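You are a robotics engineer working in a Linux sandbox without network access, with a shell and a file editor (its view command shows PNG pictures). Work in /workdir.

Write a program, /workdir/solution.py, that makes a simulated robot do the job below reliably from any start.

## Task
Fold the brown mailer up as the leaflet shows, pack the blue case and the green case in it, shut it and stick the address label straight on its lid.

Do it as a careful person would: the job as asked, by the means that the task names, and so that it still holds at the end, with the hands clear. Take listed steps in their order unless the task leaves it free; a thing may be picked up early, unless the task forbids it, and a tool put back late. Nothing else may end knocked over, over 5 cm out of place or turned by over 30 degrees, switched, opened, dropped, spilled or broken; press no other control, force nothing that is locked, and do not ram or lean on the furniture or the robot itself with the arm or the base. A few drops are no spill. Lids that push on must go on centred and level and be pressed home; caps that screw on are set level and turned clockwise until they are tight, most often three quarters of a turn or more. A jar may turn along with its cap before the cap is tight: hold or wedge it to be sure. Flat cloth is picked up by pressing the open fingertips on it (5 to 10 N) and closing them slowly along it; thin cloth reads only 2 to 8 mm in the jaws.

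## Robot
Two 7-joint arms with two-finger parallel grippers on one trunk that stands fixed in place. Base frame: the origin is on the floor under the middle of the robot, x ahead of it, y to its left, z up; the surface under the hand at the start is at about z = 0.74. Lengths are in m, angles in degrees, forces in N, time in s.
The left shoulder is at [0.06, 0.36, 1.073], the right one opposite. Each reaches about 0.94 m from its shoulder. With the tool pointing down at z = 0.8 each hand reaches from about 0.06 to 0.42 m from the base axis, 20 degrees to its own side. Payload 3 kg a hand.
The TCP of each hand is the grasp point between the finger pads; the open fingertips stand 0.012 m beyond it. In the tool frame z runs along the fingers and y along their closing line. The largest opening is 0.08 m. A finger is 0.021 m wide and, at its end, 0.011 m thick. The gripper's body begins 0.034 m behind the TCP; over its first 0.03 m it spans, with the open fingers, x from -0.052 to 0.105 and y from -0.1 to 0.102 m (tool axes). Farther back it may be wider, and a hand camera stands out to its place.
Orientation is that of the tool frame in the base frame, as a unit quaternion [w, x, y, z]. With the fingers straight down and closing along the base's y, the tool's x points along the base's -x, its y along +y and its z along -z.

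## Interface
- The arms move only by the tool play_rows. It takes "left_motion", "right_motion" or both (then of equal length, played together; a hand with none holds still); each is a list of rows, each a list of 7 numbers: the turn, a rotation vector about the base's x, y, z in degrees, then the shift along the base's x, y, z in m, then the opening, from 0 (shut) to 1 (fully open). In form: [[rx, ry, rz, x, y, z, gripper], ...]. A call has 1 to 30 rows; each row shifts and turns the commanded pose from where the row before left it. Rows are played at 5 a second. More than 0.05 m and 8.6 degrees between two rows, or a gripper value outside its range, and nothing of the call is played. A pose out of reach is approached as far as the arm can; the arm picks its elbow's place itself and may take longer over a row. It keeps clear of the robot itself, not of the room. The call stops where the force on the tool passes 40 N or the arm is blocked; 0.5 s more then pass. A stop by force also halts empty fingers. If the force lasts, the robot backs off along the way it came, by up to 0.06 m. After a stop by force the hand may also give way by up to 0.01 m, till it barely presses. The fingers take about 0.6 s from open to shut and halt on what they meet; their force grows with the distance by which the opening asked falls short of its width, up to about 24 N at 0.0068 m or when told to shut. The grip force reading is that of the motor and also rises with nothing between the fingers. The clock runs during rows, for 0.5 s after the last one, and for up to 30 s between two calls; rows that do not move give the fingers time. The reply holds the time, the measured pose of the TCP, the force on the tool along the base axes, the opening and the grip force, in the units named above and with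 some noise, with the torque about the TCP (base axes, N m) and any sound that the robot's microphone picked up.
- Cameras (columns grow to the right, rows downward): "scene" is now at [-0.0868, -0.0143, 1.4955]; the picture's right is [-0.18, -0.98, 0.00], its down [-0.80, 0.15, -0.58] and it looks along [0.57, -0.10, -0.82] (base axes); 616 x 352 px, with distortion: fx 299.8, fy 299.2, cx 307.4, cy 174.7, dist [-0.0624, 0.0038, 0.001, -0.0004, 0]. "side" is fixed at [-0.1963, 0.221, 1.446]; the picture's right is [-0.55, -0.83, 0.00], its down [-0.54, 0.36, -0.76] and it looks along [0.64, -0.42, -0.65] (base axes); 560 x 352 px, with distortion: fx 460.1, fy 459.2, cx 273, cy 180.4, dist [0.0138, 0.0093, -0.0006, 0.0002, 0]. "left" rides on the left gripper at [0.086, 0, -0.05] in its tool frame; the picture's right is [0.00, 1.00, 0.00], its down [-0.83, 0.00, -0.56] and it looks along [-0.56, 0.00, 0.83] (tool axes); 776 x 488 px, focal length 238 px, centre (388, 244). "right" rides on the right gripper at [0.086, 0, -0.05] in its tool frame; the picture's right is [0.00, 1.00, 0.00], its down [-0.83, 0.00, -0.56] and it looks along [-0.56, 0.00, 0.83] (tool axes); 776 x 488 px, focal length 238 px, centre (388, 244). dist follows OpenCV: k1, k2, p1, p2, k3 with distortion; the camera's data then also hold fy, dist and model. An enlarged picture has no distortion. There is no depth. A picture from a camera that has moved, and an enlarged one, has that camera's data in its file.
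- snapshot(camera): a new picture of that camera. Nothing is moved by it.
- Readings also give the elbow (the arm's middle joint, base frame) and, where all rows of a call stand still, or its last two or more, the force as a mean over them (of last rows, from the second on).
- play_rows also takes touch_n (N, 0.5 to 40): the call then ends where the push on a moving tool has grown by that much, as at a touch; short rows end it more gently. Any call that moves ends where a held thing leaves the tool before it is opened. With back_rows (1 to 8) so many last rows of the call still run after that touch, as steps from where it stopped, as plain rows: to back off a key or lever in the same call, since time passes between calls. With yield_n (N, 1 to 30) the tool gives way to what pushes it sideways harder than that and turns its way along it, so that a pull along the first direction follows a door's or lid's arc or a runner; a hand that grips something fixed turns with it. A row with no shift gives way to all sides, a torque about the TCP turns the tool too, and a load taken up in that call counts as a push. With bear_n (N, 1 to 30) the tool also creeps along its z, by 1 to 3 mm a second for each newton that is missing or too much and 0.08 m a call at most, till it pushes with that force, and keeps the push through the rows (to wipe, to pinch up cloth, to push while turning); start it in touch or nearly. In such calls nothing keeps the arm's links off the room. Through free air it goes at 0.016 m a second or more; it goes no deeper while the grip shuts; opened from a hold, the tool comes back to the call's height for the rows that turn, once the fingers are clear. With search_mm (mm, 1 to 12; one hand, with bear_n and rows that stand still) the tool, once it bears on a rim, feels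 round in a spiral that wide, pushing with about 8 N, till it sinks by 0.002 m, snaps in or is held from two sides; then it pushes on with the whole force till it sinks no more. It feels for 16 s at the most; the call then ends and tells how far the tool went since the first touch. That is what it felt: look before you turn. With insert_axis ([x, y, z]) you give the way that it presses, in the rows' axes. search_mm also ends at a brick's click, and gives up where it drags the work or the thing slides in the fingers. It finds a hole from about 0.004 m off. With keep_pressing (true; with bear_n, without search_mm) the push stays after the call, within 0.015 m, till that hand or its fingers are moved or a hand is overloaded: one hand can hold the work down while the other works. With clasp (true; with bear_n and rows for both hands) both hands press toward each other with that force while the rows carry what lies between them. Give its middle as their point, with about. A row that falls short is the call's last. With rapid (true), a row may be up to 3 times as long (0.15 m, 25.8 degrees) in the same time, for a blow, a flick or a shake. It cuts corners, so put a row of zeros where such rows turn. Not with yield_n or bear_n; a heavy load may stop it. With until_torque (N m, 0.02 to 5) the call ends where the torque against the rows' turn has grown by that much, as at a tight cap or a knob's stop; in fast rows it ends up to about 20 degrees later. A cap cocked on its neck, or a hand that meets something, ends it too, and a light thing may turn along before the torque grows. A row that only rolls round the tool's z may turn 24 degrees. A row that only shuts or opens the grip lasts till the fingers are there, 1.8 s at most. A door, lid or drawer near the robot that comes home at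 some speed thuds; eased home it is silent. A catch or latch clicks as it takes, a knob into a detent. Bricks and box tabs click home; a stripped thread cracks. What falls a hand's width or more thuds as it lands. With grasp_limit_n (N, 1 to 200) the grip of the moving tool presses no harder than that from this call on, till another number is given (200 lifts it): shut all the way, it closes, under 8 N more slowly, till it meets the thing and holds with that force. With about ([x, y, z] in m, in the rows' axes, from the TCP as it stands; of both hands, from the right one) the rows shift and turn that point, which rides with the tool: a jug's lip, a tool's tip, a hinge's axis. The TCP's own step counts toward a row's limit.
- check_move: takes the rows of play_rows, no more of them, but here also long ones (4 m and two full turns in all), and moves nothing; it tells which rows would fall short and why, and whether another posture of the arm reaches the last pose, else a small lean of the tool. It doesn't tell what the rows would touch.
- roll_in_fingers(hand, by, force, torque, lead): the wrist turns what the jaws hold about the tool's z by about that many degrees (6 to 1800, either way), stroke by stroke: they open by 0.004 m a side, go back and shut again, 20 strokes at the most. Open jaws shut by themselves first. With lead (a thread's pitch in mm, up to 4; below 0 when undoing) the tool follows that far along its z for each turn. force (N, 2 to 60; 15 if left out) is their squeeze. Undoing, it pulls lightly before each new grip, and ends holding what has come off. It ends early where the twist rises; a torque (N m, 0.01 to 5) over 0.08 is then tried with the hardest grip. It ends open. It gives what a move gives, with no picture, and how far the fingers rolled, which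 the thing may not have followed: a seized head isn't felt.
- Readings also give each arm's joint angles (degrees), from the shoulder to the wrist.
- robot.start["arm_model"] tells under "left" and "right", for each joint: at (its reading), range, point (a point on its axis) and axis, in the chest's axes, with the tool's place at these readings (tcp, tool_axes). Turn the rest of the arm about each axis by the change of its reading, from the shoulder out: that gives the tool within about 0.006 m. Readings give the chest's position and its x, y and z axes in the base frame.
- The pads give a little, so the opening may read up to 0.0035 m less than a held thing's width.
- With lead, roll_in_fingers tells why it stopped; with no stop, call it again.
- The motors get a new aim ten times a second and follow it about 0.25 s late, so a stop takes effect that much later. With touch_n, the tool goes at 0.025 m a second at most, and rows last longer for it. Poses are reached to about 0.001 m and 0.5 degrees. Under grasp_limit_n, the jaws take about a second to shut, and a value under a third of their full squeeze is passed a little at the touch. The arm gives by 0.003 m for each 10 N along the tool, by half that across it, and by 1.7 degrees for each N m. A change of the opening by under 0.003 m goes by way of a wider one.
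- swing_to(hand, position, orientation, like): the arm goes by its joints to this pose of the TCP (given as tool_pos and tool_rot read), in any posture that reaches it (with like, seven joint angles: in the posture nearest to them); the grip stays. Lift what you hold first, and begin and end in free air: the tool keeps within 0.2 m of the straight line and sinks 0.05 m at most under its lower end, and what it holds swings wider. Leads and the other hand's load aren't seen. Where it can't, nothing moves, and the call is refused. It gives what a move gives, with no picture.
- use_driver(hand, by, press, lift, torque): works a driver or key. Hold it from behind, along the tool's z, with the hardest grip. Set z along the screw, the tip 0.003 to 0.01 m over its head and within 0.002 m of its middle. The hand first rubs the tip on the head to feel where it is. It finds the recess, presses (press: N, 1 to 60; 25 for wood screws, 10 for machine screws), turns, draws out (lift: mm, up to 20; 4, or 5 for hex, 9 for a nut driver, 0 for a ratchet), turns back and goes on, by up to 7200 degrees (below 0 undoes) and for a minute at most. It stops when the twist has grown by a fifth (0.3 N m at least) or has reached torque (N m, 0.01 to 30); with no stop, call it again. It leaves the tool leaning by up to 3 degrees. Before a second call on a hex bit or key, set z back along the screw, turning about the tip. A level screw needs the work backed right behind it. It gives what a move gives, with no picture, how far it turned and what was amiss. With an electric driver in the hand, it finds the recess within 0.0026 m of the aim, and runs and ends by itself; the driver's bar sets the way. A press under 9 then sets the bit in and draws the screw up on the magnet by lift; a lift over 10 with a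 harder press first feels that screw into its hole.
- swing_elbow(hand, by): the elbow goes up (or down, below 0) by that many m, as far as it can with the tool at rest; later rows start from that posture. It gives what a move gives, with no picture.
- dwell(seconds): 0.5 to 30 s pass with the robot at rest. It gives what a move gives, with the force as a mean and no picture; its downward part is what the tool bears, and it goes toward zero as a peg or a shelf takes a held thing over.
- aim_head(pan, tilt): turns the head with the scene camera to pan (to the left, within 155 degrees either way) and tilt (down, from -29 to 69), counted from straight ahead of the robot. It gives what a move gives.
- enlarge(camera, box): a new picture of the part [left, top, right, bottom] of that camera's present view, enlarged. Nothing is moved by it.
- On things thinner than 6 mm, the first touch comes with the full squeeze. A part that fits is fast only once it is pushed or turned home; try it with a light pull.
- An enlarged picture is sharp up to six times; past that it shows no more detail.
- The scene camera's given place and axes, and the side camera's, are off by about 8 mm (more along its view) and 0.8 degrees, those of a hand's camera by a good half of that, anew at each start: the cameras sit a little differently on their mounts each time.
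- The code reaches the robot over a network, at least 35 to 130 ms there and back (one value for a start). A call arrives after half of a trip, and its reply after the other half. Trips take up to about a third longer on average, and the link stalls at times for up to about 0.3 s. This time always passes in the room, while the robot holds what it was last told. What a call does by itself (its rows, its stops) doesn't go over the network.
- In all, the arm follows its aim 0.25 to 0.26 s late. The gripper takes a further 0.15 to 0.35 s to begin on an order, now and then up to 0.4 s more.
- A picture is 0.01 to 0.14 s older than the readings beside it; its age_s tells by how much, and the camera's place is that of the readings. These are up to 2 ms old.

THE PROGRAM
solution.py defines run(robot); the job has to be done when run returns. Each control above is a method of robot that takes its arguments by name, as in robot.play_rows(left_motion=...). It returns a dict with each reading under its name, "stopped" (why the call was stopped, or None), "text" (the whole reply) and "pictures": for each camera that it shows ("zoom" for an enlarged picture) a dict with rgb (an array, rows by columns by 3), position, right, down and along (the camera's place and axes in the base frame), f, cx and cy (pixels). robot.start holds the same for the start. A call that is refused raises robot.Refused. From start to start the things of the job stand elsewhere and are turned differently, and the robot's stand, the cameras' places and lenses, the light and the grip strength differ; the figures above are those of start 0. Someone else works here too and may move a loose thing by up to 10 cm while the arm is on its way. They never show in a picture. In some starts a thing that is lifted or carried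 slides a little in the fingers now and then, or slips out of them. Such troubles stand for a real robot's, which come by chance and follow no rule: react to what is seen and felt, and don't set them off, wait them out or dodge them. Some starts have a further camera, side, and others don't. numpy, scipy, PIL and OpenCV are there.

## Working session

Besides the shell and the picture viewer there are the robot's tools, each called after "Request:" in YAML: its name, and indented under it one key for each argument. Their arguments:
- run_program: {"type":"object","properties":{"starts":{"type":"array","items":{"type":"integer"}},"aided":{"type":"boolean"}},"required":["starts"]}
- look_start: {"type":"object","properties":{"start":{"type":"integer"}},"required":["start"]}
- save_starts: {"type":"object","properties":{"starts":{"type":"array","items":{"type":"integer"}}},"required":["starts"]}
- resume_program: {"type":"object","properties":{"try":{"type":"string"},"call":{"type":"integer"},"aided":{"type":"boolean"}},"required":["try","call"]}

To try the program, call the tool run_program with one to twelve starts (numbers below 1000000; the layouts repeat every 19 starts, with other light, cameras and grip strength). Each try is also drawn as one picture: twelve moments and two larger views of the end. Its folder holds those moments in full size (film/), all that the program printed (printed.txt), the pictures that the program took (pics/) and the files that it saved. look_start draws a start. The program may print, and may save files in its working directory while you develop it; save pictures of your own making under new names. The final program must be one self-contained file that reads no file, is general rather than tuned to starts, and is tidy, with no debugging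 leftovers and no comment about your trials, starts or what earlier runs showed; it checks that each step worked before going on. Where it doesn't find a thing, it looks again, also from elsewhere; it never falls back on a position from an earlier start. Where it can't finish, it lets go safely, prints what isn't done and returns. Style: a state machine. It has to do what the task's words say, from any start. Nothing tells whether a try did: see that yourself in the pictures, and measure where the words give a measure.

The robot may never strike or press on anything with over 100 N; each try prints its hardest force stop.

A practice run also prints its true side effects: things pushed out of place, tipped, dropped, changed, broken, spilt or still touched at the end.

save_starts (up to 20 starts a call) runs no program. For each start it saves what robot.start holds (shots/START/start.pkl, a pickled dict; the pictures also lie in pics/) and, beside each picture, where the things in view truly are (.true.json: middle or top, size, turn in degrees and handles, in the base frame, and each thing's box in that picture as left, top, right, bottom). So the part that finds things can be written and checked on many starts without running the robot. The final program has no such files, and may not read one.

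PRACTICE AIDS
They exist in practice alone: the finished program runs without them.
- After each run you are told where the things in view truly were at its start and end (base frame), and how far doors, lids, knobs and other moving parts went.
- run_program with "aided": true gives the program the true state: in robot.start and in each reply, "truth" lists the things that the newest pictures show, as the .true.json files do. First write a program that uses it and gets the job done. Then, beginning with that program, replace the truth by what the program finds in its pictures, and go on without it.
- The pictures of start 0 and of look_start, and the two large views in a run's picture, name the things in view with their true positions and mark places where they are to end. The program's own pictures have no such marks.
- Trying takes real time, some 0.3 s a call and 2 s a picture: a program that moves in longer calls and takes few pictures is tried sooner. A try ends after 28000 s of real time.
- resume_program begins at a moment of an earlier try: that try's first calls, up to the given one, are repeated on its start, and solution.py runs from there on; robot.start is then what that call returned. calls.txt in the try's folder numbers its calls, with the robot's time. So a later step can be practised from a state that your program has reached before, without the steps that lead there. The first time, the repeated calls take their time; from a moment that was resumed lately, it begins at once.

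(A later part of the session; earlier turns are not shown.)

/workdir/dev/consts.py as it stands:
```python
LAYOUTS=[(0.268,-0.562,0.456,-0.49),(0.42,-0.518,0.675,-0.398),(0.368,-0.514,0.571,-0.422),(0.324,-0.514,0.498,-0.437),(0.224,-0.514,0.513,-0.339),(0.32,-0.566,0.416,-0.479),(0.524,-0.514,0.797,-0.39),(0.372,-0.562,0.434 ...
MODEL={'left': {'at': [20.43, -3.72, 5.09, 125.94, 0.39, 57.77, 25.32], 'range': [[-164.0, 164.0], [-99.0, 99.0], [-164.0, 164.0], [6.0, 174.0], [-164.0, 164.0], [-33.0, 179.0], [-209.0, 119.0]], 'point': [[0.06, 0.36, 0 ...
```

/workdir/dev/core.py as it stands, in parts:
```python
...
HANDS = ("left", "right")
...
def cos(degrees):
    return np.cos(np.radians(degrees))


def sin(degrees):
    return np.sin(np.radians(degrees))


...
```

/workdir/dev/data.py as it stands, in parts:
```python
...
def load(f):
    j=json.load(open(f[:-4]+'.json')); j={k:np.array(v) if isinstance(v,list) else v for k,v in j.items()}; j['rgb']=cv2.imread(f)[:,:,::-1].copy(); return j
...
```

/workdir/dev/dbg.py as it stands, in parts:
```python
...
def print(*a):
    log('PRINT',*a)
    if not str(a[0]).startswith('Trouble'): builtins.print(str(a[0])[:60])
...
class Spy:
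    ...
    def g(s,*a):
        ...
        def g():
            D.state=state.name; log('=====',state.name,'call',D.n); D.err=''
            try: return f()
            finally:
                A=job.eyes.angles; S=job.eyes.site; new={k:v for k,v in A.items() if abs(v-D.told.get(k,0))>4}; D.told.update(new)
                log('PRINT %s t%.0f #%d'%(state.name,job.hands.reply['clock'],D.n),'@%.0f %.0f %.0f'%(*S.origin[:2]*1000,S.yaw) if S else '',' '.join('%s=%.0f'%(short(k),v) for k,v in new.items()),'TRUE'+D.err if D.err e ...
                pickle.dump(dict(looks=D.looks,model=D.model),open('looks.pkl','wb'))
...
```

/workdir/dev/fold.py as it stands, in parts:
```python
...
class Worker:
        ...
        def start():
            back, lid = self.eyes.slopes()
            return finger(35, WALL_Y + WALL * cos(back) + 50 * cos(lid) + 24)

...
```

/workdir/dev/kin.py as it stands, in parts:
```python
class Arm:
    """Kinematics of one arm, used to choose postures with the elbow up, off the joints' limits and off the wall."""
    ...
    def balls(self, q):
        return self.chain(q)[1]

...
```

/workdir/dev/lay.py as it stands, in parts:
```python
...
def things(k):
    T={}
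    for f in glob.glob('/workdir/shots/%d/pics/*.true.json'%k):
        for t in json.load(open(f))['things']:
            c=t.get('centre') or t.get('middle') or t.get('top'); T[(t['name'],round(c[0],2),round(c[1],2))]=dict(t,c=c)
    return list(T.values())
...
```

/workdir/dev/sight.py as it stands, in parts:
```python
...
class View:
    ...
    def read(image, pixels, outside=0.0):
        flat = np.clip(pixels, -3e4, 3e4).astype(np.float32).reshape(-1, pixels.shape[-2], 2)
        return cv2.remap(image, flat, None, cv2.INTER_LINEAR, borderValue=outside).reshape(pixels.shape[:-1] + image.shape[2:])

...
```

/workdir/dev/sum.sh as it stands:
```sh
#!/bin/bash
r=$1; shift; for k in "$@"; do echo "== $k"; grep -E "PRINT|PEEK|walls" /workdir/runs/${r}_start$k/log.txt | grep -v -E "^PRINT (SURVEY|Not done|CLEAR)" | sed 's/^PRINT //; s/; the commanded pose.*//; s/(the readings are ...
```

```bash
cd /workdir/dev; for d in /workdir/runs/067_start*; do grep "PRINT Trouble" $d/log.txt | grep -v "did not stay up" | sed "s#^PRINT Trouble#${d##*start}#; s/hand was stopped: stopped in//; s/; the commanded.*//; s/the force on the tool passed its limit at//; s/(the readings.*//" | cut -c1-150; done; grep -h "stopped in\|stops so" /workdir/runs/067_start{16,5,19,28,14,2}/log.txt | grep -v "^PRINT" | sed 's/q\[[^]]*\]//g; s/\(left\|right\) joints allow.*//' | cut -c1-200; grep -A3 "^ *446\|^446" /workdir/runs/067_start*/log.txt | grep fold_ear:1242 | cut -c1-600
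```

```text
13 raising the front wall: the front wall stands at only 19 degrees
16 folding the left ears in: the left  row 2 (left hand): the arm was blocked (hand on something outside)
19 raising the tuck flap: the left hand was stopped: out of reach
19 standing the back wall up: the right hand was stopped: out of reach
2 clearing the cases off the work place: the left  row 3 (left hand):  40 N 
23 clearing the cases off the work place: the left  row 3 (left hand): the held thing left the tool
23 raising the tuck flap: the left  row 5 (right hand):  40 N 
23 folding the right ears in: the right  row 3 (right hand): the arm was blocked (hand on something outside)
23 folding the right ears in: the right  row 3 (right hand): the arm was blocked (hand on something outside)
23 folding the right ears in: the right  row 3 (right hand): the arm was blocked
23 packing the cases: the left  row 15 (left hand): the held thing left the tool
23 packing the cases: the left  row 3 (left hand): the held thing left the tool
25 raising the front wall: the front wall stands at only 19 degrees
28 drawing the blank's front wall over the bench's edge: the left hand was stopped: out of reach
28 drawing the blank's front wall over the bench's edge: the left hand was stopped: out of reach
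28 raising the tuck flap: the left hand was stopped: out of reach
28 folding the right ears in: the right  row 3 (right hand): the arm was blocked (hand on something outside)
5 raising the tuck flap: the left  row 5 (right hand):  40 N 
5 raising the tuck flap: the left hand was stopped: out of reach
5 folding the right ears in: the right  row 2 (right hand): the arm was blocked (hand on something outside)
8 clearing the cases off the work place: the left  row 7 (left hand): the held thing left the tool
8 rolling the right side in: the right  row 4 (right hand):  40 N 
337 t426 draw:1101<make_room:1807 L p[-249 -2 15.5] F[2 0 1] w53.6  R p[305 -63 282.2] F[0 0 0] w80.0  
548 t685 fold_ear:1242<fold_ears:1857 L p[-144 24 60.5] F[-1  1  0] w46.2  R p[96 -16 73.4] F[ 2 -2 25] w46.2  
67 t72 drag:1574<arrange:1791 L p[-516 15 281.9] F[ 0  1 -2] w79.6  R p[13 67 14.9] F[-1 -1  3] w13.4  
237 t273 approach:1036<raise_flap:1115 L p[-37 217 78.6] F[ 0 -1 -2] w59.9  R p[77 50 17.9] F[-1  3  5] w76.4  
463 t556 fold_ear:1242<fold_ears:1857 L p[-149 1 19.2] F[0 0 3] w68.4  R p[147 25 47.8] F[0 0 0] w46.3  
68 t87 drag:1574<arrange:1791 L p[33 619 282.2] F[0 0 1] w80.1  R p[9 98 16.2] F[-1  0  1] w14.2  
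80 t99 drag:1574<arrange:1791 L p[24 568 281.6] F[ 1  1 -1] w80.1  R p[22 41 13.7] F[-1  0  2] w0.0  
92 t109 drag:1574<arrange:1791 L p[30 545 281.6] F[1 0 0] w80.1  R p[33 15 14.4] F[1 0 1] w0.0  
104 t121 drag:1574<arrange:1791 L p[32 536 281.6] F[0 0 0] w80.1  R p[28 27 14.9] F[0 0 0] w0.0  
67 t74 drag:1574<arrange:1791 L p[227 584 281.7] F[ 0  0 -1] w80.0  R p[32 7 15.6] F[-1  0  3] w0.0  
79 t86 drag:1574<arrange:1791 L p[224 574 281.7] F[ 0 -1  0] w80.0  R p[32 17 14.5] F[-1  0  1] w0.0  
446 t544 fold_ear:1242<fold_ears:1857 L p[-151 -0 18.4] F[ 0 -1  3] w67.9  R p[146 114 52.2] F[ 0  0 -1] w45.5  
351 t433 draw:1101<make_room:1807 L p[-163 16 14.8] F[0 1 0] w54.1  R p[324 65 282.4] F[1 0 0] w80.2  
21 t26 take_case:1328<take_case:1753 L p[-31 -356 27.9] F[0 0 0] w72.0  R p[199 181 281.7] F[0 0 0] w80.0  
/workdir/runs/067_start28/log.txt:446 t544 fold_ear:1242<fold_ears:1857 L p[-151 -0 18.4] F[ 0 -1  3] w67.9 q[   1   33   31  134   70   11 -134] R p[146 114 52.2] F[ 0  0 -1] w45.5 q[-11  39  10 120  76  65  24] right joints allow a turn about the tool's z of: [90.0, -300.0] the right wrist leant on something, up to 30 N stops so far: 3, the hardest at 40 N stopped in row 3 (right hand): the arm was blocked (hand on something outside); the commanded pose is now the measured one
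```

```bash
cd /workdir/dev; grep -h "stopped in" /workdir/runs/067_start{16,5,19,28,23}/log.txt | grep -v "^PRINT" | grep -v -E " (drag|draw|carry):" | sed 's/\(left\|right\) joints allow[^]]*\]//; s/; the commanded.*//' | cut -c1-420; grep -h -B1 "Trouble.*out of reach" /workdir/runs/067_start{5,19,28}/log.txt | cut -c1-420; cat /workdir/runs/067_start28/printed.txt | tail -5 | cut -c1-300; ls /workdir/shots | head -3
```

```text
548 t685 fold_ear:1242<fold_ears:1857 L p[-144 24 60.5] F[-1  1  0] w46.2 q[  0  31  12 133  94  59  17] R p[96 -16 73.4] F[ 2 -2 25] w46.2 q[  1  26  10 142 106  63   8]  the left wrist leant on something, up to 53 N hardest press of base, trunk or arm so far: 49 N stops so far: 2, the hardest at 40 N stopped in row 2 (left hand): the arm was blocked (hand on something outside)
237 t273 approach:1036<raise_flap:1115 L p[-37 217 78.6] F[ 0 -1 -2] w59.9 q[  6  43  30 100 -25  48 -41] R p[77 50 17.9] F[-1  3  5] w76.4 q[   4   28   28  140   88   13 -149]  the left forearm leant on something, up to 11 N stops so far: 2, the hardest at 40 N stopped in row 5 (right hand): the force on the tool passed its limit at 40 N (the readings are from after the stop)
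463 t556 fold_ear:1242<fold_ears:1857 L p[-149 1 19.2] F[0 0 3] w68.4 q[   0   33   31  135   69   12 -135] R p[147 25 47.8] F[0 0 0] w46.3 q[-11  32  11 135  83  63  15]  the right wrist leant on something, up to 21 N stops so far: 3, the hardest at 40 N stopped in row 2 (right hand): the arm was blocked (hand on something outside)
446 t544 fold_ear:1242<fold_ears:1857 L p[-151 -0 18.4] F[ 0 -1  3] w67.9 q[   1   33   31  134   70   11 -134] R p[146 114 52.2] F[ 0  0 -1] w45.5 q[-11  39  10 120  76  65  24]  the right wrist leant on something, up to 30 N stops so far: 3, the hardest at 40 N stopped in row 3 (right hand): the arm was blocked (hand on something outside)
319 t388 approach:1036<raise_flap:1115 L p[-38 221 83.3] F[-2  0 -1] w59.7 q[  1  33  26 115 -19  40 -48] R p[66 151 18.4] F[0 1 0] w39.9 q[   4   41   32  122   60   14 -125]  the left forearm leant on something, up to 4 N stops so far: 1, the hardest at 40 N stopped in row 5 (right hand): the force on the tool passed its limit at 40 N (the readings are from after the stop)
510 t628 fold_ear:1242<fold_ears:1857 L p[-149 -1 19.3] F[0 0 4] w67.5 q[ -10   28   28  141   65   18 -142] R p[145 51 49.5] F[0 0 0] w46.2 q[  2  33  10 132  96  60  16]  the right wrist leant on something, up to 36 N stops so far: 3, the hardest at 40 N stopped in row 3 (right hand): the arm was blocked (hand on something outside)
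525 t645 fold_ear:1242<fold_ears:1857 L p[-150 0 17.2] F[-1 -1  4] w67.5 q[ -10   29   29  141   66   17 -142] R p[147 65 49.3] F[ 0 -1  0] w45.9 q[  2  34  10 130  95  60  17]  the right wrist leant on something, up to 26 N stops so far: 4, the hardest at 40 N stopped in row 3 (right hand): the arm was blocked (hand on something outside)
540 t661 fold_ear:1242<fold_ears:1857 L p[-149 1 17.9] F[-1  0  3] w67.4 q[ -10   29   30  141   65   17 -142] R p[150 88 48.8] F[0 0 0] w46.0 q[  1  36  10 126  92  60  20]  the right wrist leant on something, up to 24 N stops so far: 5, the hardest at 40 N stopped in row 3 (right hand): the arm was blocked
PRINT TUCK_FLAP t303 #261 @382 -34 -90  
PRINT Trouble raising the tuck flap: the left hand was stopped: out of reach
--
PRINT TUCK_FLAP t306 #234 @351 -9 -87  
PRINT Trouble raising the tuck flap: the left hand was stopped: out of reach
--
PRINT BACK_WALL t391 #306 @350 -11 -85  
PRINT Trouble standing the back wall up: the right hand was stopped: out of reach
--
PRINT ARRANGE t120 #104 @425 -112 35  
PRINT Trouble drawing the blank's front wall over the bench's edge: the left hand was stopped: out of reach
--
PRINT ARRANGE t137 #121 @424 -112 35  
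PRINT Trouble drawing the blank's front wall over the bench's edge: the left hand was stopped: out of reach
--
PRINT TUCK_FLAP t291 #244 @356 -65 -89  
PRINT Trouble raising the tuck flap: the left hand was stopped: out of reach
Not done: raising the left side; rolling the left side in; p
0
1
10
```

```bash
cd /workdir/dev; grep -n -A22 "def at_ear" old66/fold.py; grep -h "leant" /workdir/runs/06[3-6]_start*/log.txt | grep -v ^PRINT | sed 's/\(left\|right\) joints allow[^]]*\]//; s/; the commanded.*//; s/q\[[^]]*\]//g; s/stops so far.*//' | cut -c1-220; cat stub.py clear.py
```

```text
269:    def at_ear(self, end, x, y, width, inner=False):
270-        """The jaws, or the `inner` finger, that far outside an ear's crease. `end` is 1 at the back, -1 at the front."""
271-        return self.grip((EAR_X + x, end * (WALL_Y + 6 + y), 36), leaning(OUTWARD, 67), UP, width, FRONT * end, inner * (width + FINGER) / 2)
272-
273-    def fold_ear(self, end):
274-        """Sweeps an ear round with one finger, then squeezes it against its wall."""
275-        jaws, finger = partial(self.at_ear, end), partial(self.at_ear, end, width=46, inner=True)
276-        self.approach(jaws(33, -WALL_Y, 46).backed(45), finger(33, 32), jaws(-15, 0, 46))
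277-        self.move(finger(33, 32).backed(45))
278-        self.look()
279-        self.foresee({"back ear" if end > 0 else "front ear": 92})
280-        self.move(finger(33, 32))
281-        self.move(*[finger(*at) for at in SWEEP], step=7)
282-        self.move(*[jaws(-15, y, width) for y, width in ((6, 32), (1, 22), (-2, 14), (-3, 9))], rest=4)
283-        self.move(*[jaws(*at) for at in ((-15, -6, 26), (-13, -10, 42), (-6, -12, 52), (10, -12, 52))], step=6)
284-        self.move(self.aim.backed(65))
285-
286-    def roll_side(self):
287-        """Rolls a half-raised side flap over the ears with one finger and presses its tab home. Tells whether it clicked."""
288-        def finger(x, z, width, lean):
289-            """While it is high, the hand also leans forward to pass the lid's wing."""
290-            bow = turn(OUTWARD, np.interp(z, [23, 60], [0, 7]))
291-            return self.grip((x, -10, z), bow @ leaning(OUTWARD, lean), bow @ FRONT, width, INWARD, width / 2 + FINGER)
361 t449 travel:460<hold_back_wall:524 L p[-155   59   81] F[0 0 0] w56.3  R p[158   0  88] F[ 0  0 -1] w59.7   the left wrist leant on something, up to 34 N 
370 t464 travel:460<hold_back_wall:524 L p[-154   58   82] F[ 0 -1  0] w56.3  R p[161  -2 169] F[ 0 -1  0] w67.8   the left wrist leant on something, up to 28 N 
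379 t479 travel:460<hold_back_wall:524 L p[-155   58   83] F[-1  1  0] w56.5  R p[165  -1 247] F[0 0 0] w75.9   the left wrist leant on something, up to 33 N 
388 t494 travel:460<hold_back_wall:524 L p[-158   55   72] F[ 0  1 -1] w56.4  R p[169  -3 328] F[0 0 0] w79.5   the left wrist leant on something, up to 31 N 
318 t390 travel:460<hold_back_wall:524 L p[-160   50   65] F[1 0 0] w55.8  R p[158  -2  88] F[0 0 0] w59.9   the left wrist leant on something, up to 21 N 
327 t405 travel:460<hold_back_wall:524 L p[-160   50   63] F[0 0 1] w56.0  R p[161  -2 169] F[0 0 0] w68.1   the left wrist leant on something, up to 24 N 
336 t419 travel:460<hold_back_wall:524 L p[-162   56   63] F[0 0 0] w56.0  R p[165  -4 249] F[-1 -1  0] w76.1   the left wrist leant on something, up to 46 N hardest press of base, trunk or arm so far: 45 N 
345 t434 travel:460<hold_back_wall:524 L p[-162   54   64] F[0 0 0] w55.7  R p[169  -6 328] F[0 0 0] w79.7   the left wrist leant on something, up to 29 N hardest press of base, trunk or arm so far: 45 N 
328 t411 travel:460<hold_back_wall:524 L p[-155   52   76] F[0 0 1] w56.2  R p[158   0  89] F[-1  0  0] w60.3   the left wrist leant on something, up to 35 N 
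337 t427 travel:460<hold_back_wall:524 L p[-155   56   76] F[0 0 0] w55.9  R p[162   0 169] F[ 1  0 -1] w68.6   the left wrist leant on something, up to 34 N 
346 t441 travel:460<hold_back_wall:524 L p[-158   53   65] F[0 0 0] w56.1  R p[167  -2 250] F[0 0 0] w76.5   the left wrist leant on something, up to 38 N 
355 t456 travel:460<hold_back_wall:524 L p[-157   52   65] F[-1  1  0] w56.1  R p[172  -2 329] F[0 0 0] w79.7   the left wrist leant on something, up to 34 N 
"""kinematic dry run of the whole job: python stub.py layouts"""
import pickle,sys,io,contextlib,multiprocessing as mp,traceback
from lay import things
for f in('core.py','kin.py','shape.py','fold.py','job.py','consts.py'): exec(compile(open('/workdir/dev/'+f).read(),f,'exec'))
def caller():
    fr=sys._getframe(2); out=[]
    while fr: out.append(fr.f_code.co_name); fr=fr.f_back
    return out
class R:
    class Refused(Exception): pass
    def __init__(s,k):
        s.start=st=dict(pickle.load(open(f'/workdir/shots/{k}/start.pkl','rb'))); st['arm_model']=MODEL; s.s=dict(st,text='',stopped=None); s.A={h:Arm(h,MODEL[h],st) for h in HANDS}; s.notes={}; s.t=0
        s.q={h:np.radians(st[h+'_joint angles']) for h in HANDS}; s.P={h:s.A[h].chain(s.q[h])[0] for h in HANDS}; s.w={h:.08 for h in HANDS}; s.wall=LAYOUTS[k][1]-.015; s.A['right'].wall=s.wall; s.out()
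    def out(s):
        for h in HANDS:
            q=Rotation.from_matrix(s.P[h].R).as_quat(); s.s.update({h+'_tool_pos':s.P[h].p,h+'_tool_rot':[q[3],*q[:3]],h+'_gripper_width':s.w[h],h+'_joint angles':np.degrees(s.q[h]),h+'_force':[0,0,24*(getattr(s,'keep',0)==h)]})
        return dict(s.s)
    def note(s,what,v,h):
        c=caller(); n=[x for x in c if x in vars(Worker) and x not in('move','bear','land','carry','travel','approach','fly_over') or x=='drag']; k=(G.state[:8],h[0],n[0] if n else '',what)
        if V and k not in s.notes and what!='q4':
            fr=sys._getframe(1); ls=[]
            while fr: ls+=['%s:%d'%(fr.f_code.co_name,fr.f_lineno)]*(fr.f_code.co_filename=='fold.py' and fr.f_code.co_name!='move'); fr=fr.f_back
            G.v.append('     ! %s %s %s q%s p%s'%(k,round(v),ls[:3],np.degrees(s.q[h]).round().astype(int),(s.P[h].p*1000).round().astype(int)))
        s.notes[k]=min(s.notes.get(k,999),v)
    def check(s,h):
        o=HANDS[h=='left']; g=s.A[h].gap(s.q[h],s.A[o],s.q[o]); w=s.A[h].wall_gap(s.q[h]); q4=np.degrees(s.q[h][3])
        if g<12: s.note('gap',g,h)
        if w<3: s.note('wall',w,h)
        if q4>166: s.note('q4',-q4,h)
    def play_rows(s,**k):
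        c=caller(); s.s['text']='click' if 'latch_side' in c else ''
        for h in HANDS:
            rows=k.get(h+'_motion',[]); assert len(rows)<=30
            if rows: s.t+=(.2*len(rows)+.6)/(1+('left_motion' in k and 'right_motion' in k))
            if rows and getattr(s,'keep',0)==h: s.keep=0
            if rows and k.get('keep_pressing'): s.keep=h
            for r in rows:
                assert np.linalg.norm(r[:3])<=8.6 and np.linalg.norm(r[3:6])<=0.05 and 0<=r[6]<=1,r
                s.P[h]=Pose(s.P[h].p+r[3:6],Rotation.from_rotvec(r[:3],degrees=True).as_matrix()@s.P[h].R,0); s.w[h]=max(r[6]*.08,.051 if {'take_case','carry'}&set(c) else .002)
                q=s.A[h].follow(s.q[h],[s.P[h]])
                if q is None: s.note('REACH',0,h)
                else: s.q[h]=q[-1]
                s.check(h)
        return s.out()
    def swing_to(s,hand,position,orientation,like):
        s.t+=3; a=s.q[hand]
        if G.state.startswith(V): G.v.append('   %s %s swing %s'%(G.state,hand,np.degrees(np.radians(like)).round().astype(int)))
        for q in np.linspace(a,np.radians(like),10): s.q[hand]=q; s.check(hand)
        if abs(a-s.q[hand])[:6].max()>np.radians(130): s.note('bigswing',-np.degrees(abs(a-s.q[hand]).max()),hand)
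        s.P[hand]=Pose(vec(*position),Rotation.from_quat([*orientation[1:],orientation[0]]).as_matrix(),0); return s.out()
class G: state=''
V=tuple(sys.argv[2].split(',')) if len(sys.argv)>2 else ()
class Eyes:
    def __init__(s,r,h):
        T=things(G.k); g=lambda n:[Site(vec(*t['c'][:2],TABLE),t['yaw']) for t in T if t['name']==n]
        s.site=g('brown mailer')[0]; s.cases=dict(zip(CASES,g('case'))); s.label=g('address label')[0]; G.E=s; s.n=0; s.mat=vec(*LAYOUTS[G.k][:2])*1000
        s.angles={p:0. for p in ['front wall','back wall','lid','tuck flap']+[h+' '+p for h in HANDS for p in('front ear','back ear','outer wall','wall top','inner wall','lid wing')]}
    def check_mailer(s): s.n+=1
    def foresee(s,g,m=()): s.angles.update(g)
    def foresee_move(s,about,shift,by):
        o=about+shift*.93+turn(UP,by*.93)@(s.site.origin-about); s.site=Site(vec(*o[:2],TABLE),s.site.yaw+by*.93)
    def settle(s): pass
    def slopes(s): return s.angles['back wall'],s.angles['back wall']+s.angles['lid']
    def survey(s): pass
    def find_case(s,c): G.c=c; return s.cases[c]
    def share_in_box(s,c): return 1
    def find_label(s): return s.label
    def find_stuck_label(s): return Site(s.site.point((19,0,0)),s.site.yaw)
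    label_place=find_stuck_label
_draw=Worker.draw
def draw(s,goal): _draw(s,goal); G.E.site=Site(goal.origin+vec(*DXY,0),goal.yaw+DYAW)
Worker.draw=draw
import os; DYAW=float(os.environ.get('DYAW',0)); DXY=eval(os.environ.get('DXY','0,0'))
_park=Worker.park_case
def park(s,place,o): _park(s,place,o); G.E.cases[G.c]=place
Worker.park_case=park
_sw=Hands.swing
def sw(s,hand,*path):
    try: return _sw(s,hand,*path)
    except Trouble:
        a=s.arms[hand]; o=HANDS[hand=='left']; P=a.postures(list(path)); G.v.append('   NOWAY %s %s now %s'%(hand,[p.p.round(3) for p in path],np.degrees(s.joints(hand)).round())+''.join('\n      %.1f %s gap %.0f wall %.0f'%(c,np.degrees(q).round(),a.gap(q,s.arms[o],s.joints(o)),a.wall_gap(q)) for c,q in P[:3])); raise KeyboardInterrupt
Hands.swing=sw
def one(k):
    G.k=k; G.v=[]; r=R(k); o=io.StringIO()
    with contextlib.redirect_stdout(o):
        try:
            job=Job(r)
            def told(st,f):
                def g(): G.state=st.name; return f()
                return g
            job.steps={k:told(k,f) for k,f in job.steps.items()}; job.run()
        except KeyboardInterrupt: print('NOWAY',G.state,G.v[-1])
        except Exception: traceback.print_exc(file=o)
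    if V: return '\n'.join([str(k)]+G.v)
    return '%d t%.0f looks %d %s  %s'%(k,r.t,G.E.n,o.getvalue().strip()[:600].replace('The mailer is folded, packed, shut and labelled.','ok'),'; '.join('%s %.0f'%(' '.join(a),abs(v) if a[3] in('q4','bigswing') else v) for a,v in r.notes.items()))
with mp.Pool(2) as p:
    for s in p.imap(one,eval(sys.argv[1])): print(s,flush=True)
import ast,numpy as np
src=''.join(open('/workdir/dev/'+f).read() for f in('core.py','kin.py','fold.py')); exec(src)
np.set_printoptions(precision=3,suppress=True,linewidth=200)
model=ast.literal_eval(open('/workdir/runs/002_start4/printed.txt').read().split('\n')[1]); rep={'chest position':[0,0,1.0723],'chest axes':np.eye(3)}
ARM={h:Arm(h,model[h],rep) for h in HANDS}
def balls(arm,q):
    BS=1 if arm is ARM['right'] else -1
    P,A,t,R=arm.chain(q); A[4]*=BS; w=P[5]-A[5]*((P[5]-P[4])@A[5]); out=[]
    def seg(n,a,b,r): out.extend((n,a+(b-a)*s,r) for s in np.linspace(0,1,max(2,int(np.linalg.norm(b-a)/.02))))
    seg('upper',P[1],P[2],.06); seg('elbow',P[3]-A[3]*.06,P[3]+A[3]*.06,.06); seg('fore',w-A[4]*.33,w-A[4]*.2,.06)
    seg('bulge',w-A[4]*.2+BS*A[5]*.07,w+BS*A[5]*.085,.045); seg('w',w,w+BS*A[5]*.06,.052); seg('l6',w,t-R[:,2]*.21,.052); seg('l7',t-R[:,2]*.25,t-R[:,2]*.13,.045)
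    for z in(.055,.085): seg('hand',t-R[:,2]*z-R[:,1]*.078,t-R[:,2]*z+R[:,1]*.078,.026)
    seg('cam',t+R@[.03,0,-.097],t+R@[.095,0,-.067],.018); seg('blk',t+R@[-.038,0,-.06],t+R@[-.038,0,-.07],.017)
    return out
BS=-1
def gap(ql,qr):
    a,b=balls(ARM['left'],ql),balls(ARM['right'],qr); d=np.linalg.norm(np.array([x[1] for x in a])[:,None]-np.array([x[1] for x in b]),axis=2)-np.array([x[2] for x in a])[:,None]-[x[2] for x in b]
    i,j=np.unravel_index(d.argmin(),d.shape); return round(d.min()*1000),a[i][0],b[j][0]
def family(arm,pose,q3s=(-60,-40,-20,0,20,40,60)):
    out=[]
    for q3 in q3s:
        best=None
        for roll in(-140,-45,60):
            def res(q):
                P,A,t,R=arm.chain(q); return np.r_[(t-pose.p)*300,np.radians(turn_between(pose.R,R))*60,(q[2]-np.radians(q3))*5]
            f=least_squares(res,np.radians([20,20,q3,110,0,55,roll]),bounds=(arm.low+.02,arm.high-.02),max_nfev=60)
            if f.cost<.05 and (best is None or abs(f.x[4])<abs(best[4])): best=f.x
        out.append(best)
    return out
```

```bash
cd /workdir/dev; cat lay.py | head -30; python - <<'E'
from lay import things
for k in (4,16):
    for t in things(k): print(k,t)
E
ls /workdir/shots/4 /workdir/shots/4/pics; python - <<'E'
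import json,glob
T={}
for f in glob.glob('/workdir/shots/4/pics/*.true.json'):
    j=json.load(open(f)); j=j if isinstance(j,list) else j.get('things',j)
    for t in j: T[t['name']+str(t.get('centre'))]=t
for t in T.values():
    if not t['name'].startswith('brown'): print({k:v for k,v in t.items() if k!='box'})
E
```

```text
import json,glob,numpy as np
EDGE=[.25,.40,.33,.33,.20,.28,.50,.36,.39,.24,.40,.42,.41,.46,.27,.29,.40,.42,.39]
def things(k):
    T={}
    for f in glob.glob('/workdir/shots/%d/pics/*.true.json'%k):
        for t in json.load(open(f))['things']:
            c=t.get('centre') or t.get('middle') or t.get('top'); T[(t['name'],round(c[0],2),round(c[1],2))]=dict(t,c=c)
    return list(T.values())
if __name__=='__main__':
  for k in np.argsort(EDGE):
    T=things(k); g=lambda n:[t for t in T if t['name']==n]
    f=g('label feeder'); m=g('brown mailer'); s='%2d edge %.2f'%(k,EDGE[k])
    for n in('label feeder','address label','brown mailer','case'): s+=' %s '%n[:5]+' '.join('(%.2f %.2f %4.0f)'%(*t['c'][:2],t['yaw']) for t in g(n))
    s+=' pin '+' '.join('(%.2f %.2f)'%tuple(t['c'][:2]) for t in g('guide pin'))
    print(s)
4 {'name': 'brown mailer', 'centre': [0.342, -0.054, 0.741], 'size': [0.166, 0.091, 0.003], 'yaw': -113.0, 'tilt': 0, 'foot_top_z': [0.74, 0.743], 'box': [163, 0, 279, 54], 'c': [0.342, -0.054, 0.741]}
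4 {'name': 'case', 'centre': [0.504, 0.095, 0.748], 'size': [0.098, 0.052, 0.016], 'yaw': 81.0, 'tilt': 0, 'foot_top_z': [0.74, 0.756], 'box': [317, 106, 394, 161], 'c': [0.504, 0.095, 0.748]}
4 {'name': 'brown mailer inside', 'top': [0.346, -0.055, 0.743], 'size': [0.122, 0.064], 'yaw': -113.0, 'c': [0.346, -0.055, 0.743]}
4 {'name': 'case', 'centre': [0.417, 0.22, 0.748], 'size': [0.098, 0.052, 0.016], 'yaw': -35.0, 'tilt': 0, 'foot_top_z': [0.74, 0.756], 'box': [414, 0, 510, 108], 'c': [0.417, 0.22, 0.748]}
4 {'name': 'address label', 'centre': [0.513, -0.339, 0.815], 'size': [0.05, 0.066, 0.0], 'yaw': -90.0, 'tilt': 0, 'foot_top_z': [0.815, 0.816], 'box': [0, 166, 16, 184], 'c': [0.513, -0.339, 0.815]}
4 {'name': 'label feeder', 'centre': [0.563, -0.339, 0.777], 'size': [0.12, 0.118, 0.075], 'yaw': -90.0, 'tilt': 0, 'foot_top_z': [0.74, 0.815], 'box': [0, 142, 134, 235], 'c': [0.563, -0.339, 0.777]}
4 {'name': 'leaflet', 'centre': [0.777, -0.147, 0.873], 'size': [0.42, 0.193, 0.265], 'yaw': -93.0, 'tilt': 0, 'foot_top_z': [0.74, 1.005], 'box': [0, 238, 353, 464], 'c': [0.777, -0.147, 0.873]}
4 {'name': 'brown mailer right lid wing', 'centre': [0.442, -0.196, 0.741], 'handles': [[0.442, -0.218, 0.741]], 'moves': 'turns', 'axis': [-0.92, 0.39, 0.0], 'pivot': [0.449, -0.177, 0.741], 'now': 0.0, 'shut_open': [90.0, 0.0], 'box': [86, 46, 138, 119], 'c': [0.442, -0.196, 0.741]}
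4 {'name': 'brown mailer tuck flap', 'centre': [0.542, -0.137, 0.741], 'handles': [[0.558, -0.144, 0.741]], 'moves': 'turns', 'axis': [-0.39, -0.92, 0.0], 'pivot': [0.519, -0.128, 0.741], 'now': -0.0, 'shut_open': [90.0, 0.0], 'box': [143, 126, 249, 191], 'c': [0.542, -0.137, 0.741]}
4 {'name': 'brown mailer left inner wall', 'centre': [0.41, 0.109, 0.741], 'handles': [[0.419, 0.128, 0.741]], 'moves': 'turns', 'axis': [0.92, -0.39, 0.0], 'pivot': [0.4, 0.083, 0.741], 'now': -0.0, 'shut_open': [90.0, 0.0], 'box': [328, 0, 397, 94], 'c': [0.41, 0.109, 0.741]}
4 {'name': 'brown mailer left wall top', 'centre': [0.398, 0.08, 0.741], 'moves': 'turns', 'axis': [0.92, -0.39, 0.0], 'pivot': [0.397, 0.077, 0.741], 'now': -0.0, 'shut_open': [90.0, 0.0], 'box': [323, 0, 345, 76], 'c': [0.398, 0.08, 0.741]}
4 {'name': 'brown mailer left back ear', 'centre': [0.448, 0.01, 0.741], 'handles': [[0.45, 0.024, 0.741]], 'moves': 'turns', 'axis': [0.92, -0.39, 0.0], 'pivot': [0.443, -0.009, 0.741], 'now': 0.0, 'shut_open': [90.0, 0.0], 'box': [265, 55, 305, 108], 'c': [0.448, 0.01, 0.741]}
4 {'name': 'brown mailer left lid wing', 'centre': [0.514, -0.025, 0.741], 'handles': [[0.529, -0.01, 0.741]], 'moves': 'turns', 'axis': [0.92, -0.39, 0.0], 'pivot': [0.505, -0.044, 0.741], 'now': 0.0, 'shut_open': [90.0, 0.0], 'box': [253, 105, 292, 164], 'c': [0.514, -0.025, 0.741]}
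4 {'name': 'brown mailer left outer wall', 'centre': [0.386, 0.05, 0.741], 'moves': 'turns', 'axis': [0.92, -0.39, 0.0], 'pivot': [0.374, 0.023, 0.741], 'now': -0.0, 'shut_open': [90.0, 0.0], 'box': [273, 0, 338, 78], 'c': [0.386, 0.05, 0.741]}
4 {'name': 'brown mailer lid', 'centre': [0.478, -0.111, 0.741], 'moves': 'turns', 'axis': [-0.39, -0.92, 0.0], 'pivot': [0.438, -0.094, 0.741], 'now': -0.0, 'shut_open': [90.0, 0.0], 'box': [127, 46, 259, 166], 'c': [0.478, -0.111, 0.741]}
4 {'name': 'brown mailer right back ear', 'centre': [0.371, -0.174, 0.741], 'handles': [[0.362, -0.185, 0.741]], 'moves': 'turns', 'axis': [-0.92, 0.39, 0.0], 'pivot': [0.381, -0.157, 0.741], 'now': 0.0, 'shut_open': [90.0, 0.0], 'box': [70, 0, 119, 40], 'c': [0.371, -0.174, 0.741]}
16 {'name': 'brown mailer', 'centre': [0.612, -0.153, 0.742], 'size': [0.166, 0.091, 0.003], 'yaw': -59.0, 'tilt': 0, 'foot_top_z': [0.74, 0.743], 'box': [70, 68, 219, 209], 'c': [0.612, -0.153, 0.742]}
16 {'name': 'case', 'centre': [0.623, 0.162, 0.748], 'size': [0.098, 0.052, 0.016], 'yaw': -140.0, 'tilt': 0, 'foot_top_z': [0.74, 0.756], 'box': [352, 112, 433, 203], 'c': [0.623, 0.162, 0.748]}
16 {'name': 'brown mailer inside', 'top': [0.615, -0.151, 0.743], 'size': [0.122, 0.064], 'yaw': -59.0, 'c': [0.615, -0.151, 0.743]}
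16 {'name': 'case', 'centre': [0.512, 0.279, 0.748], 'size': [0.098, 0.052, 0.016], 'yaw': 19.0, 'tilt': 0, 'foot_top_z': [0.74, 0.756], 'box': [477, 0, 543, 111], 'c': [0.512, 0.279, 0.748]}
16 {'name': 'address label', 'centre': [0.496, -0.402, 0.815], 'size': [0.05, 0.066, 0.0], 'yaw': -59.0, 'tilt': 0, 'foot_top_z': [0.815, 0.816], 'c': [0.496, -0.402, 0.815]}
16 {'name': 'label feeder', 'centre': [0.539, -0.377, 0.777], 'size': [0.12, 0.118, 0.075], 'yaw': -59.0, 'tilt': 0, 'foot_top_z': [0.74, 0.815], 'c': [0.539, -0.377, 0.777]}
16 {'name': 'brown mailer right front ear', 'centre': [0.601, -0.276, 0.742], 'handles': [[0.612, -0.286, 0.742]], 'moves': 'turns', 'axis': [-0.85, -0.52, 0.0], 'pivot': [0.589, -0.26, 0.742], 'now': -0.0, 'shut_open': [90.0, 0.0], 'box': [10, 109, 69, 165], 'c': [0.601, -0.276, 0.742]}
16 {'name': 'brown mailer front wall', 'centre': [0.548, -0.191, 0.742], 'moves': 'turns', 'axis': [-0.52, 0.85, 0.0], 'pivot': [0.573, -0.176, 0.742], 'now': -0.0, 'shut_open': [90.0, 0.0], 'box': [13, 6, 142, 152], 'c': [0.548, -0.191, 0.742]}
16 {'name': 'brown mailer right outer wall', 'centre': [0.67, -0.249, 0.742], 'moves': 'turns', 'axis': [-0.85, -0.52, 0.0], 'pivot': [0.655, -0.224, 0.742], 'now': -0.0, 'shut_open': [90.0, 0.0], 'box': [49, 153, 144, 228], 'c': [0.67, -0.249, 0.742]}
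16 {'name': 'brown mailer right wall top', 'centre': [0.687, -0.277, 0.742], 'moves': 'turns', 'axis': [-0.85, -0.52, 0.0], 'pivot': [0.685, -0.273, 0.742], 'now': -0.0, 'shut_open': [90.0, 0.0], 'box': [51, 178, 120, 227], 'c': [0.687, -0.277, 0.742]}
16 {'name': 'brown mailer left lid wing', 'centre': [0.689, 0.003, 0.742], 'handles': [[0.686, 0.025, 0.742]], 'moves': 'turns', 'axis': [0.85, 0.52, 0.0], 'pivot': [0.699, -0.015, 0.742], 'now': -0.0, 'shut_open': [90.0, 0.0], 'box': [250, 187, 307, 231], 'c': [0.689, 0.003, 0.742]}
16 {'name': 'brown mailer right inner wall', 'centre': [0.703, -0.303, 0.742], 'handles': [[0.714, -0.321, 0.742]], 'moves': 'turns', 'axis': [-0.85, -0.52, 0.0], 'pivot': [0.689, -0.279, 0.742], 'now': -0.0, 'shut_open': [90.0, 0.0], 'box': [35, 181, 118, 242], 'c': [0.703, -0.303, 0.742]}
16 {'name': 'guide pin', 'centre': [0.54, 0.365, 0.792], 'size': [0.012, 0.012, 0.094], 'yaw': -90.0, 'tilt': 0, 'foot_top_z': [0.745, 0.839], 'box': [588, 74, 673, 92], 'c': [0.54, 0.365, 0.792]}
16 {'name': 'brown mailer left back ear', 'centre': [0.622, -0.03, 0.742], 'handles': [[0.612, -0.02, 0.742]], 'moves': 'turns', 'axis': [0.85, 0.52, 0.0], 'pivot': [0.634, -0.045, 0.742], 'now': 0.0, 'shut_open': [90.0, 0.0], 'box': [218, 133, 264, 185], 'c': [0.622, -0.03, 0.742]}
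16 {'name': 'brown mailer left inner wall', 'centre': [0.52, -0.002, 0.742], 'handles': [[0.509, 0.016, 0.742]], 'moves': 'turns', 'axis': [0.85, 0.52, 0.0], 'pivot': [0.535, -0.026, 0.742], 'now': -0.0, 'shut_open': [90.0, 0.0], 'box': [183, 0, 285, 114], 'c': [0.52, -0.002, 0.742]}
16 {'name': 'small black plate', 'centre': [0.655, 0.375, 0.76], 'size': [0.046, 0.092, 0.008], 'yaw': -90.0, 'tilt': 0, 'foot_top_z': [0.756, 0.764], 'box': [527, 152, 591, 221], 'c': [0.655, 0.375, 0.76]}
/workdir/shots/4:
pics
start.pkl

/workdir/shots/4/pics:
000_left.json
000_left.png
000_left.true.json
000_right.json
000_right.png
000_right.true.json
000_scene.json
000_scene.png
000_scene.true.json
000_side.json
000_side.png
000_side.true.json
{'name': 'case', 'centre': [0.504, 0.095, 0.748], 'size': [0.098, 0.052, 0.016], 'yaw': 81.0, 'tilt': 0, 'foot_top_z': [0.74, 0.756]}
{'name': 'case', 'centre': [0.417, 0.22, 0.748], 'size': [0.098, 0.052, 0.016], 'yaw': -35.0, 'tilt': 0, 'foot_top_z': [0.74, 0.756]}
{'name': 'address label', 'centre': [0.513, -0.339, 0.815], 'size': [0.05, 0.066, 0.0], 'yaw': -90.0, 'tilt': 0, 'foot_top_z': [0.815, 0.816]}
{'name': 'label feeder', 'centre': [0.563, -0.339, 0.777], 'size': [0.12, 0.118, 0.075], 'yaw': -90.0, 'tilt': 0, 'foot_top_z': [0.74, 0.815]}
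{'name': 'leaflet', 'centre': [0.777, -0.147, 0.873], 'size': [0.42, 0.193, 0.265], 'yaw': -93.0, 'tilt': 0, 'foot_top_z': [0.74, 1.005]}
```

```bash
cd /workdir/dev; cat > obst.py <<'E'
"""obstacle boxes of a layout; needs core+kin"""
from lay import things
import numpy as np
def boxes(k,right=None,front=None):
    B=[]
    for t in things(k):
        n=t['name']
        if n.startswith(('brown','case','address','guide pin','pin block')) or 'size' not in t or 'foot_top_z' not in t: continue
        z0,z1=t['foot_top_z']; y=np.radians(t['yaw']); R=np.array([[np.cos(y),-np.sin(y),0],[np.sin(y),np.cos(y),0],[0,0,1]]); c=np.r_[t['c'][:2],(z0+z1)/2]; h=np.r_[t['size'][:2],z1-z0]/2
        if n=='leaflet':
            a=np.radians(20); R=R@np.array([[1,0,0],[0,np.cos(a),np.sin(a)],[0,-np.sin(a),np.cos(a)]]); c=c+np.array([-np.sin(y),np.cos(y),0])*(-.0965+.048); h=np.array([.21,.003,.141])
        if n=='label feeder': h[2]+=.001
        B.append((n,c,R,h))
    P=[t['c'] for t in things(k) if t['name']=='guide pin']
    if len(P)<2: P=[(front+d,right+.879) for d in(.07,.12)]
    for p in P: B.append(('pin',np.r_[p[:2],.79],np.eye(3),np.array([.006,.006,.049])))
    return B
def clearance(B,C,r):
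    out={}
    for n,c,R,h in B:
        d=abs((C-c)@R)-h; g=(np.linalg.norm(np.maximum(d,0),axis=1)+np.minimum(d.max(1),0)-r)*1000; i=g.argmin()
        if n not in out or g[i]<out[n][0]: out[n]=(g[i],i)
    return out
ROD=['upper','elbow','fore','bulge','wrist','l6','l7','body','cam']
E
cat > /tmp/a.py <<'E'
import sys,pickle,re; sys.path.insert(0,'/workdir/dev')
for f in('core.py','kin.py','shape.py','consts.py'): exec(open('/workdir/dev/'+f).read())
from obst import *
st=pickle.load(open('/workdir/shots/0/start.pkl','rb')); A={h:Arm(h,MODEL[h],st) for h in HANDS}
for k in range(19): print(k,LAYOUTS[k][:2],[(round(t['c'][0]-LAYOUTS[k][0],3),round(t['c'][1]-LAYOUTS[k][1],3)) for t in things(k) if t['name'] in('guide pin',)],[(round(t['c'][0]-LAYOUTS[k][0],3),round(t['c'][1]-LAYOUTS[k][1],3),t['yaw']) for t in things(k) if t['name'] in('leaflet',)],[(round(t['c'][0]-LAYOUTS[k][0],3),round(t['c'][1]-LAYOUTS[k][1],3),t['yaw']) for t in things(k) if t['name'] in('label feeder',)])
for k,h,q in((16,'left',[0,31,12,133,94,59,17]),(5,'right',[-11,32,11,135,83,63,15]),(9,'right',[-11,39,10,120,76,65,24]),(4,'right',[2,33,10,132,96,60,16]),(4,'right',[2,34,10,130,95,60,17]),(4,'right',[1,36,10,126,92,60,20])):
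    a=A[h]; C=a.balls(np.radians(q)); c=clearance(boxes(k,LAYOUTS[k][1],LAYOUTS[k][0]),C,a.radii)
    print(k,h,{n:(round(g),ROD[i//7],i%7,(C[i]*1000).round()) for n,(g,i) in c.items() if g<40})
for k,ql,qr in((5,[6,43,30,100,-25,48,-41],[4,28,28,140,88,13,-149]),(4,[1,33,26,115,-19,40,-48],[4,41,32,122,60,14,-125])):
    a,b=A['left'],A['right']; d=np.linalg.norm(a.balls(np.radians(ql))[:,None]-b.balls(np.radians(qr)),axis=2)-a.radii[:,None]-b.radii; i,j=np.unravel_index(d.argmin(),d.shape); print(d.min()*1000,ROD[i//7],i%7,ROD[j//7],j%7)
E
python /tmp/a.py
```

```text
0 (0.268, -0.562) [] [] [(0.237, 0.083, -77.0)]
1 (0.42, -0.518) [(0.07, 0.883), (0.12, 0.883)] [] [(0.304, 0.109, -103.0)]
2 (0.368, -0.514) [(0.122, 0.879), (0.072, 0.879)] [] [(0.251, 0.08, -104.0)]
3 (0.324, -0.514) [(0.116, 0.879)] [] [(0.214, 0.107, -54.0)]
4 (0.224, -0.514) [] [(0.553, 0.367, -93.0)] [(0.339, 0.175, -90.0)]
5 (0.32, -0.566) [] [] [(0.143, 0.105, -68.0)]
6 (0.524, -0.514) [(0.066, 0.879), (0.116, 0.879)] [] []
7 (0.372, -0.562) [(0.118, 0.877), (0.068, 0.877)] [] [(0.108, 0.103, -69.0)]
8 (0.424, -0.562) [(0.116, 0.877), (0.066, 0.877)] [] []
9 (0.268, -0.614) [] [] [(0.325, 0.152, -118.0)]
10 (0.42, -0.514) [(0.12, 0.879), (0.07, 0.879)] [] []
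11 (0.428, -0.514) [(0.062, 0.879), (0.112, 0.879)] [] [(0.18, 0.088, -69.0)]
12 (0.42, -0.514) [(0.12, 0.879), (0.07, 0.879)] [(0.508, 0.516, -78.0)] [(0.248, 0.105, -60.0)]
13 (0.472, -0.562) [(0.118, 0.877), (0.068, 0.877)] [] [(0.239, 0.092, -90.0)]
14 (0.276, -0.566) [] [(0.505, 0.511, -76.0)] [(0.325, 0.109, -80.0)]
15 (0.32, -0.614) [] [] [(0.332, 0.097, -79.0)]
16 (0.424, -0.514) [(0.116, 0.879)] [] [(0.115, 0.137, -59.0)]
17 (0.424, -0.518) [(0.116, 0.883), (0.066, 0.883)] [] [(0.141, 0.105, -84.0)]
18 (0.416, -0.518) [(0.124, 0.883), (0.074, 0.883)] [] [(0.256, 0.105, -58.0)]
16 left {'pin': (14, 'l6', np.int64(6), array([495., 309., 883.]))}
5 right {'label feeder': (-1, 'l6', np.int64(6), array([ 487., -394.,  867.]))}
9 right {'label feeder': (-5, 'l7', np.int64(4), array([ 575., -368.,  853.]))}
4 right {'label feeder': (-5, 'l7', np.int64(4), array([ 496., -271.,  854.]))}
4 right {'label feeder': (-6, 'l7', np.int64(4), array([ 508., -269.,  854.]))}
4 right {'label feeder': (-8, 'l7', np.int64(4), array([ 532., -273.,  853.]))}
46.376087326607724 bulge 6 bulge 6
32.530594996370745 bulge 6 bulge 6
```

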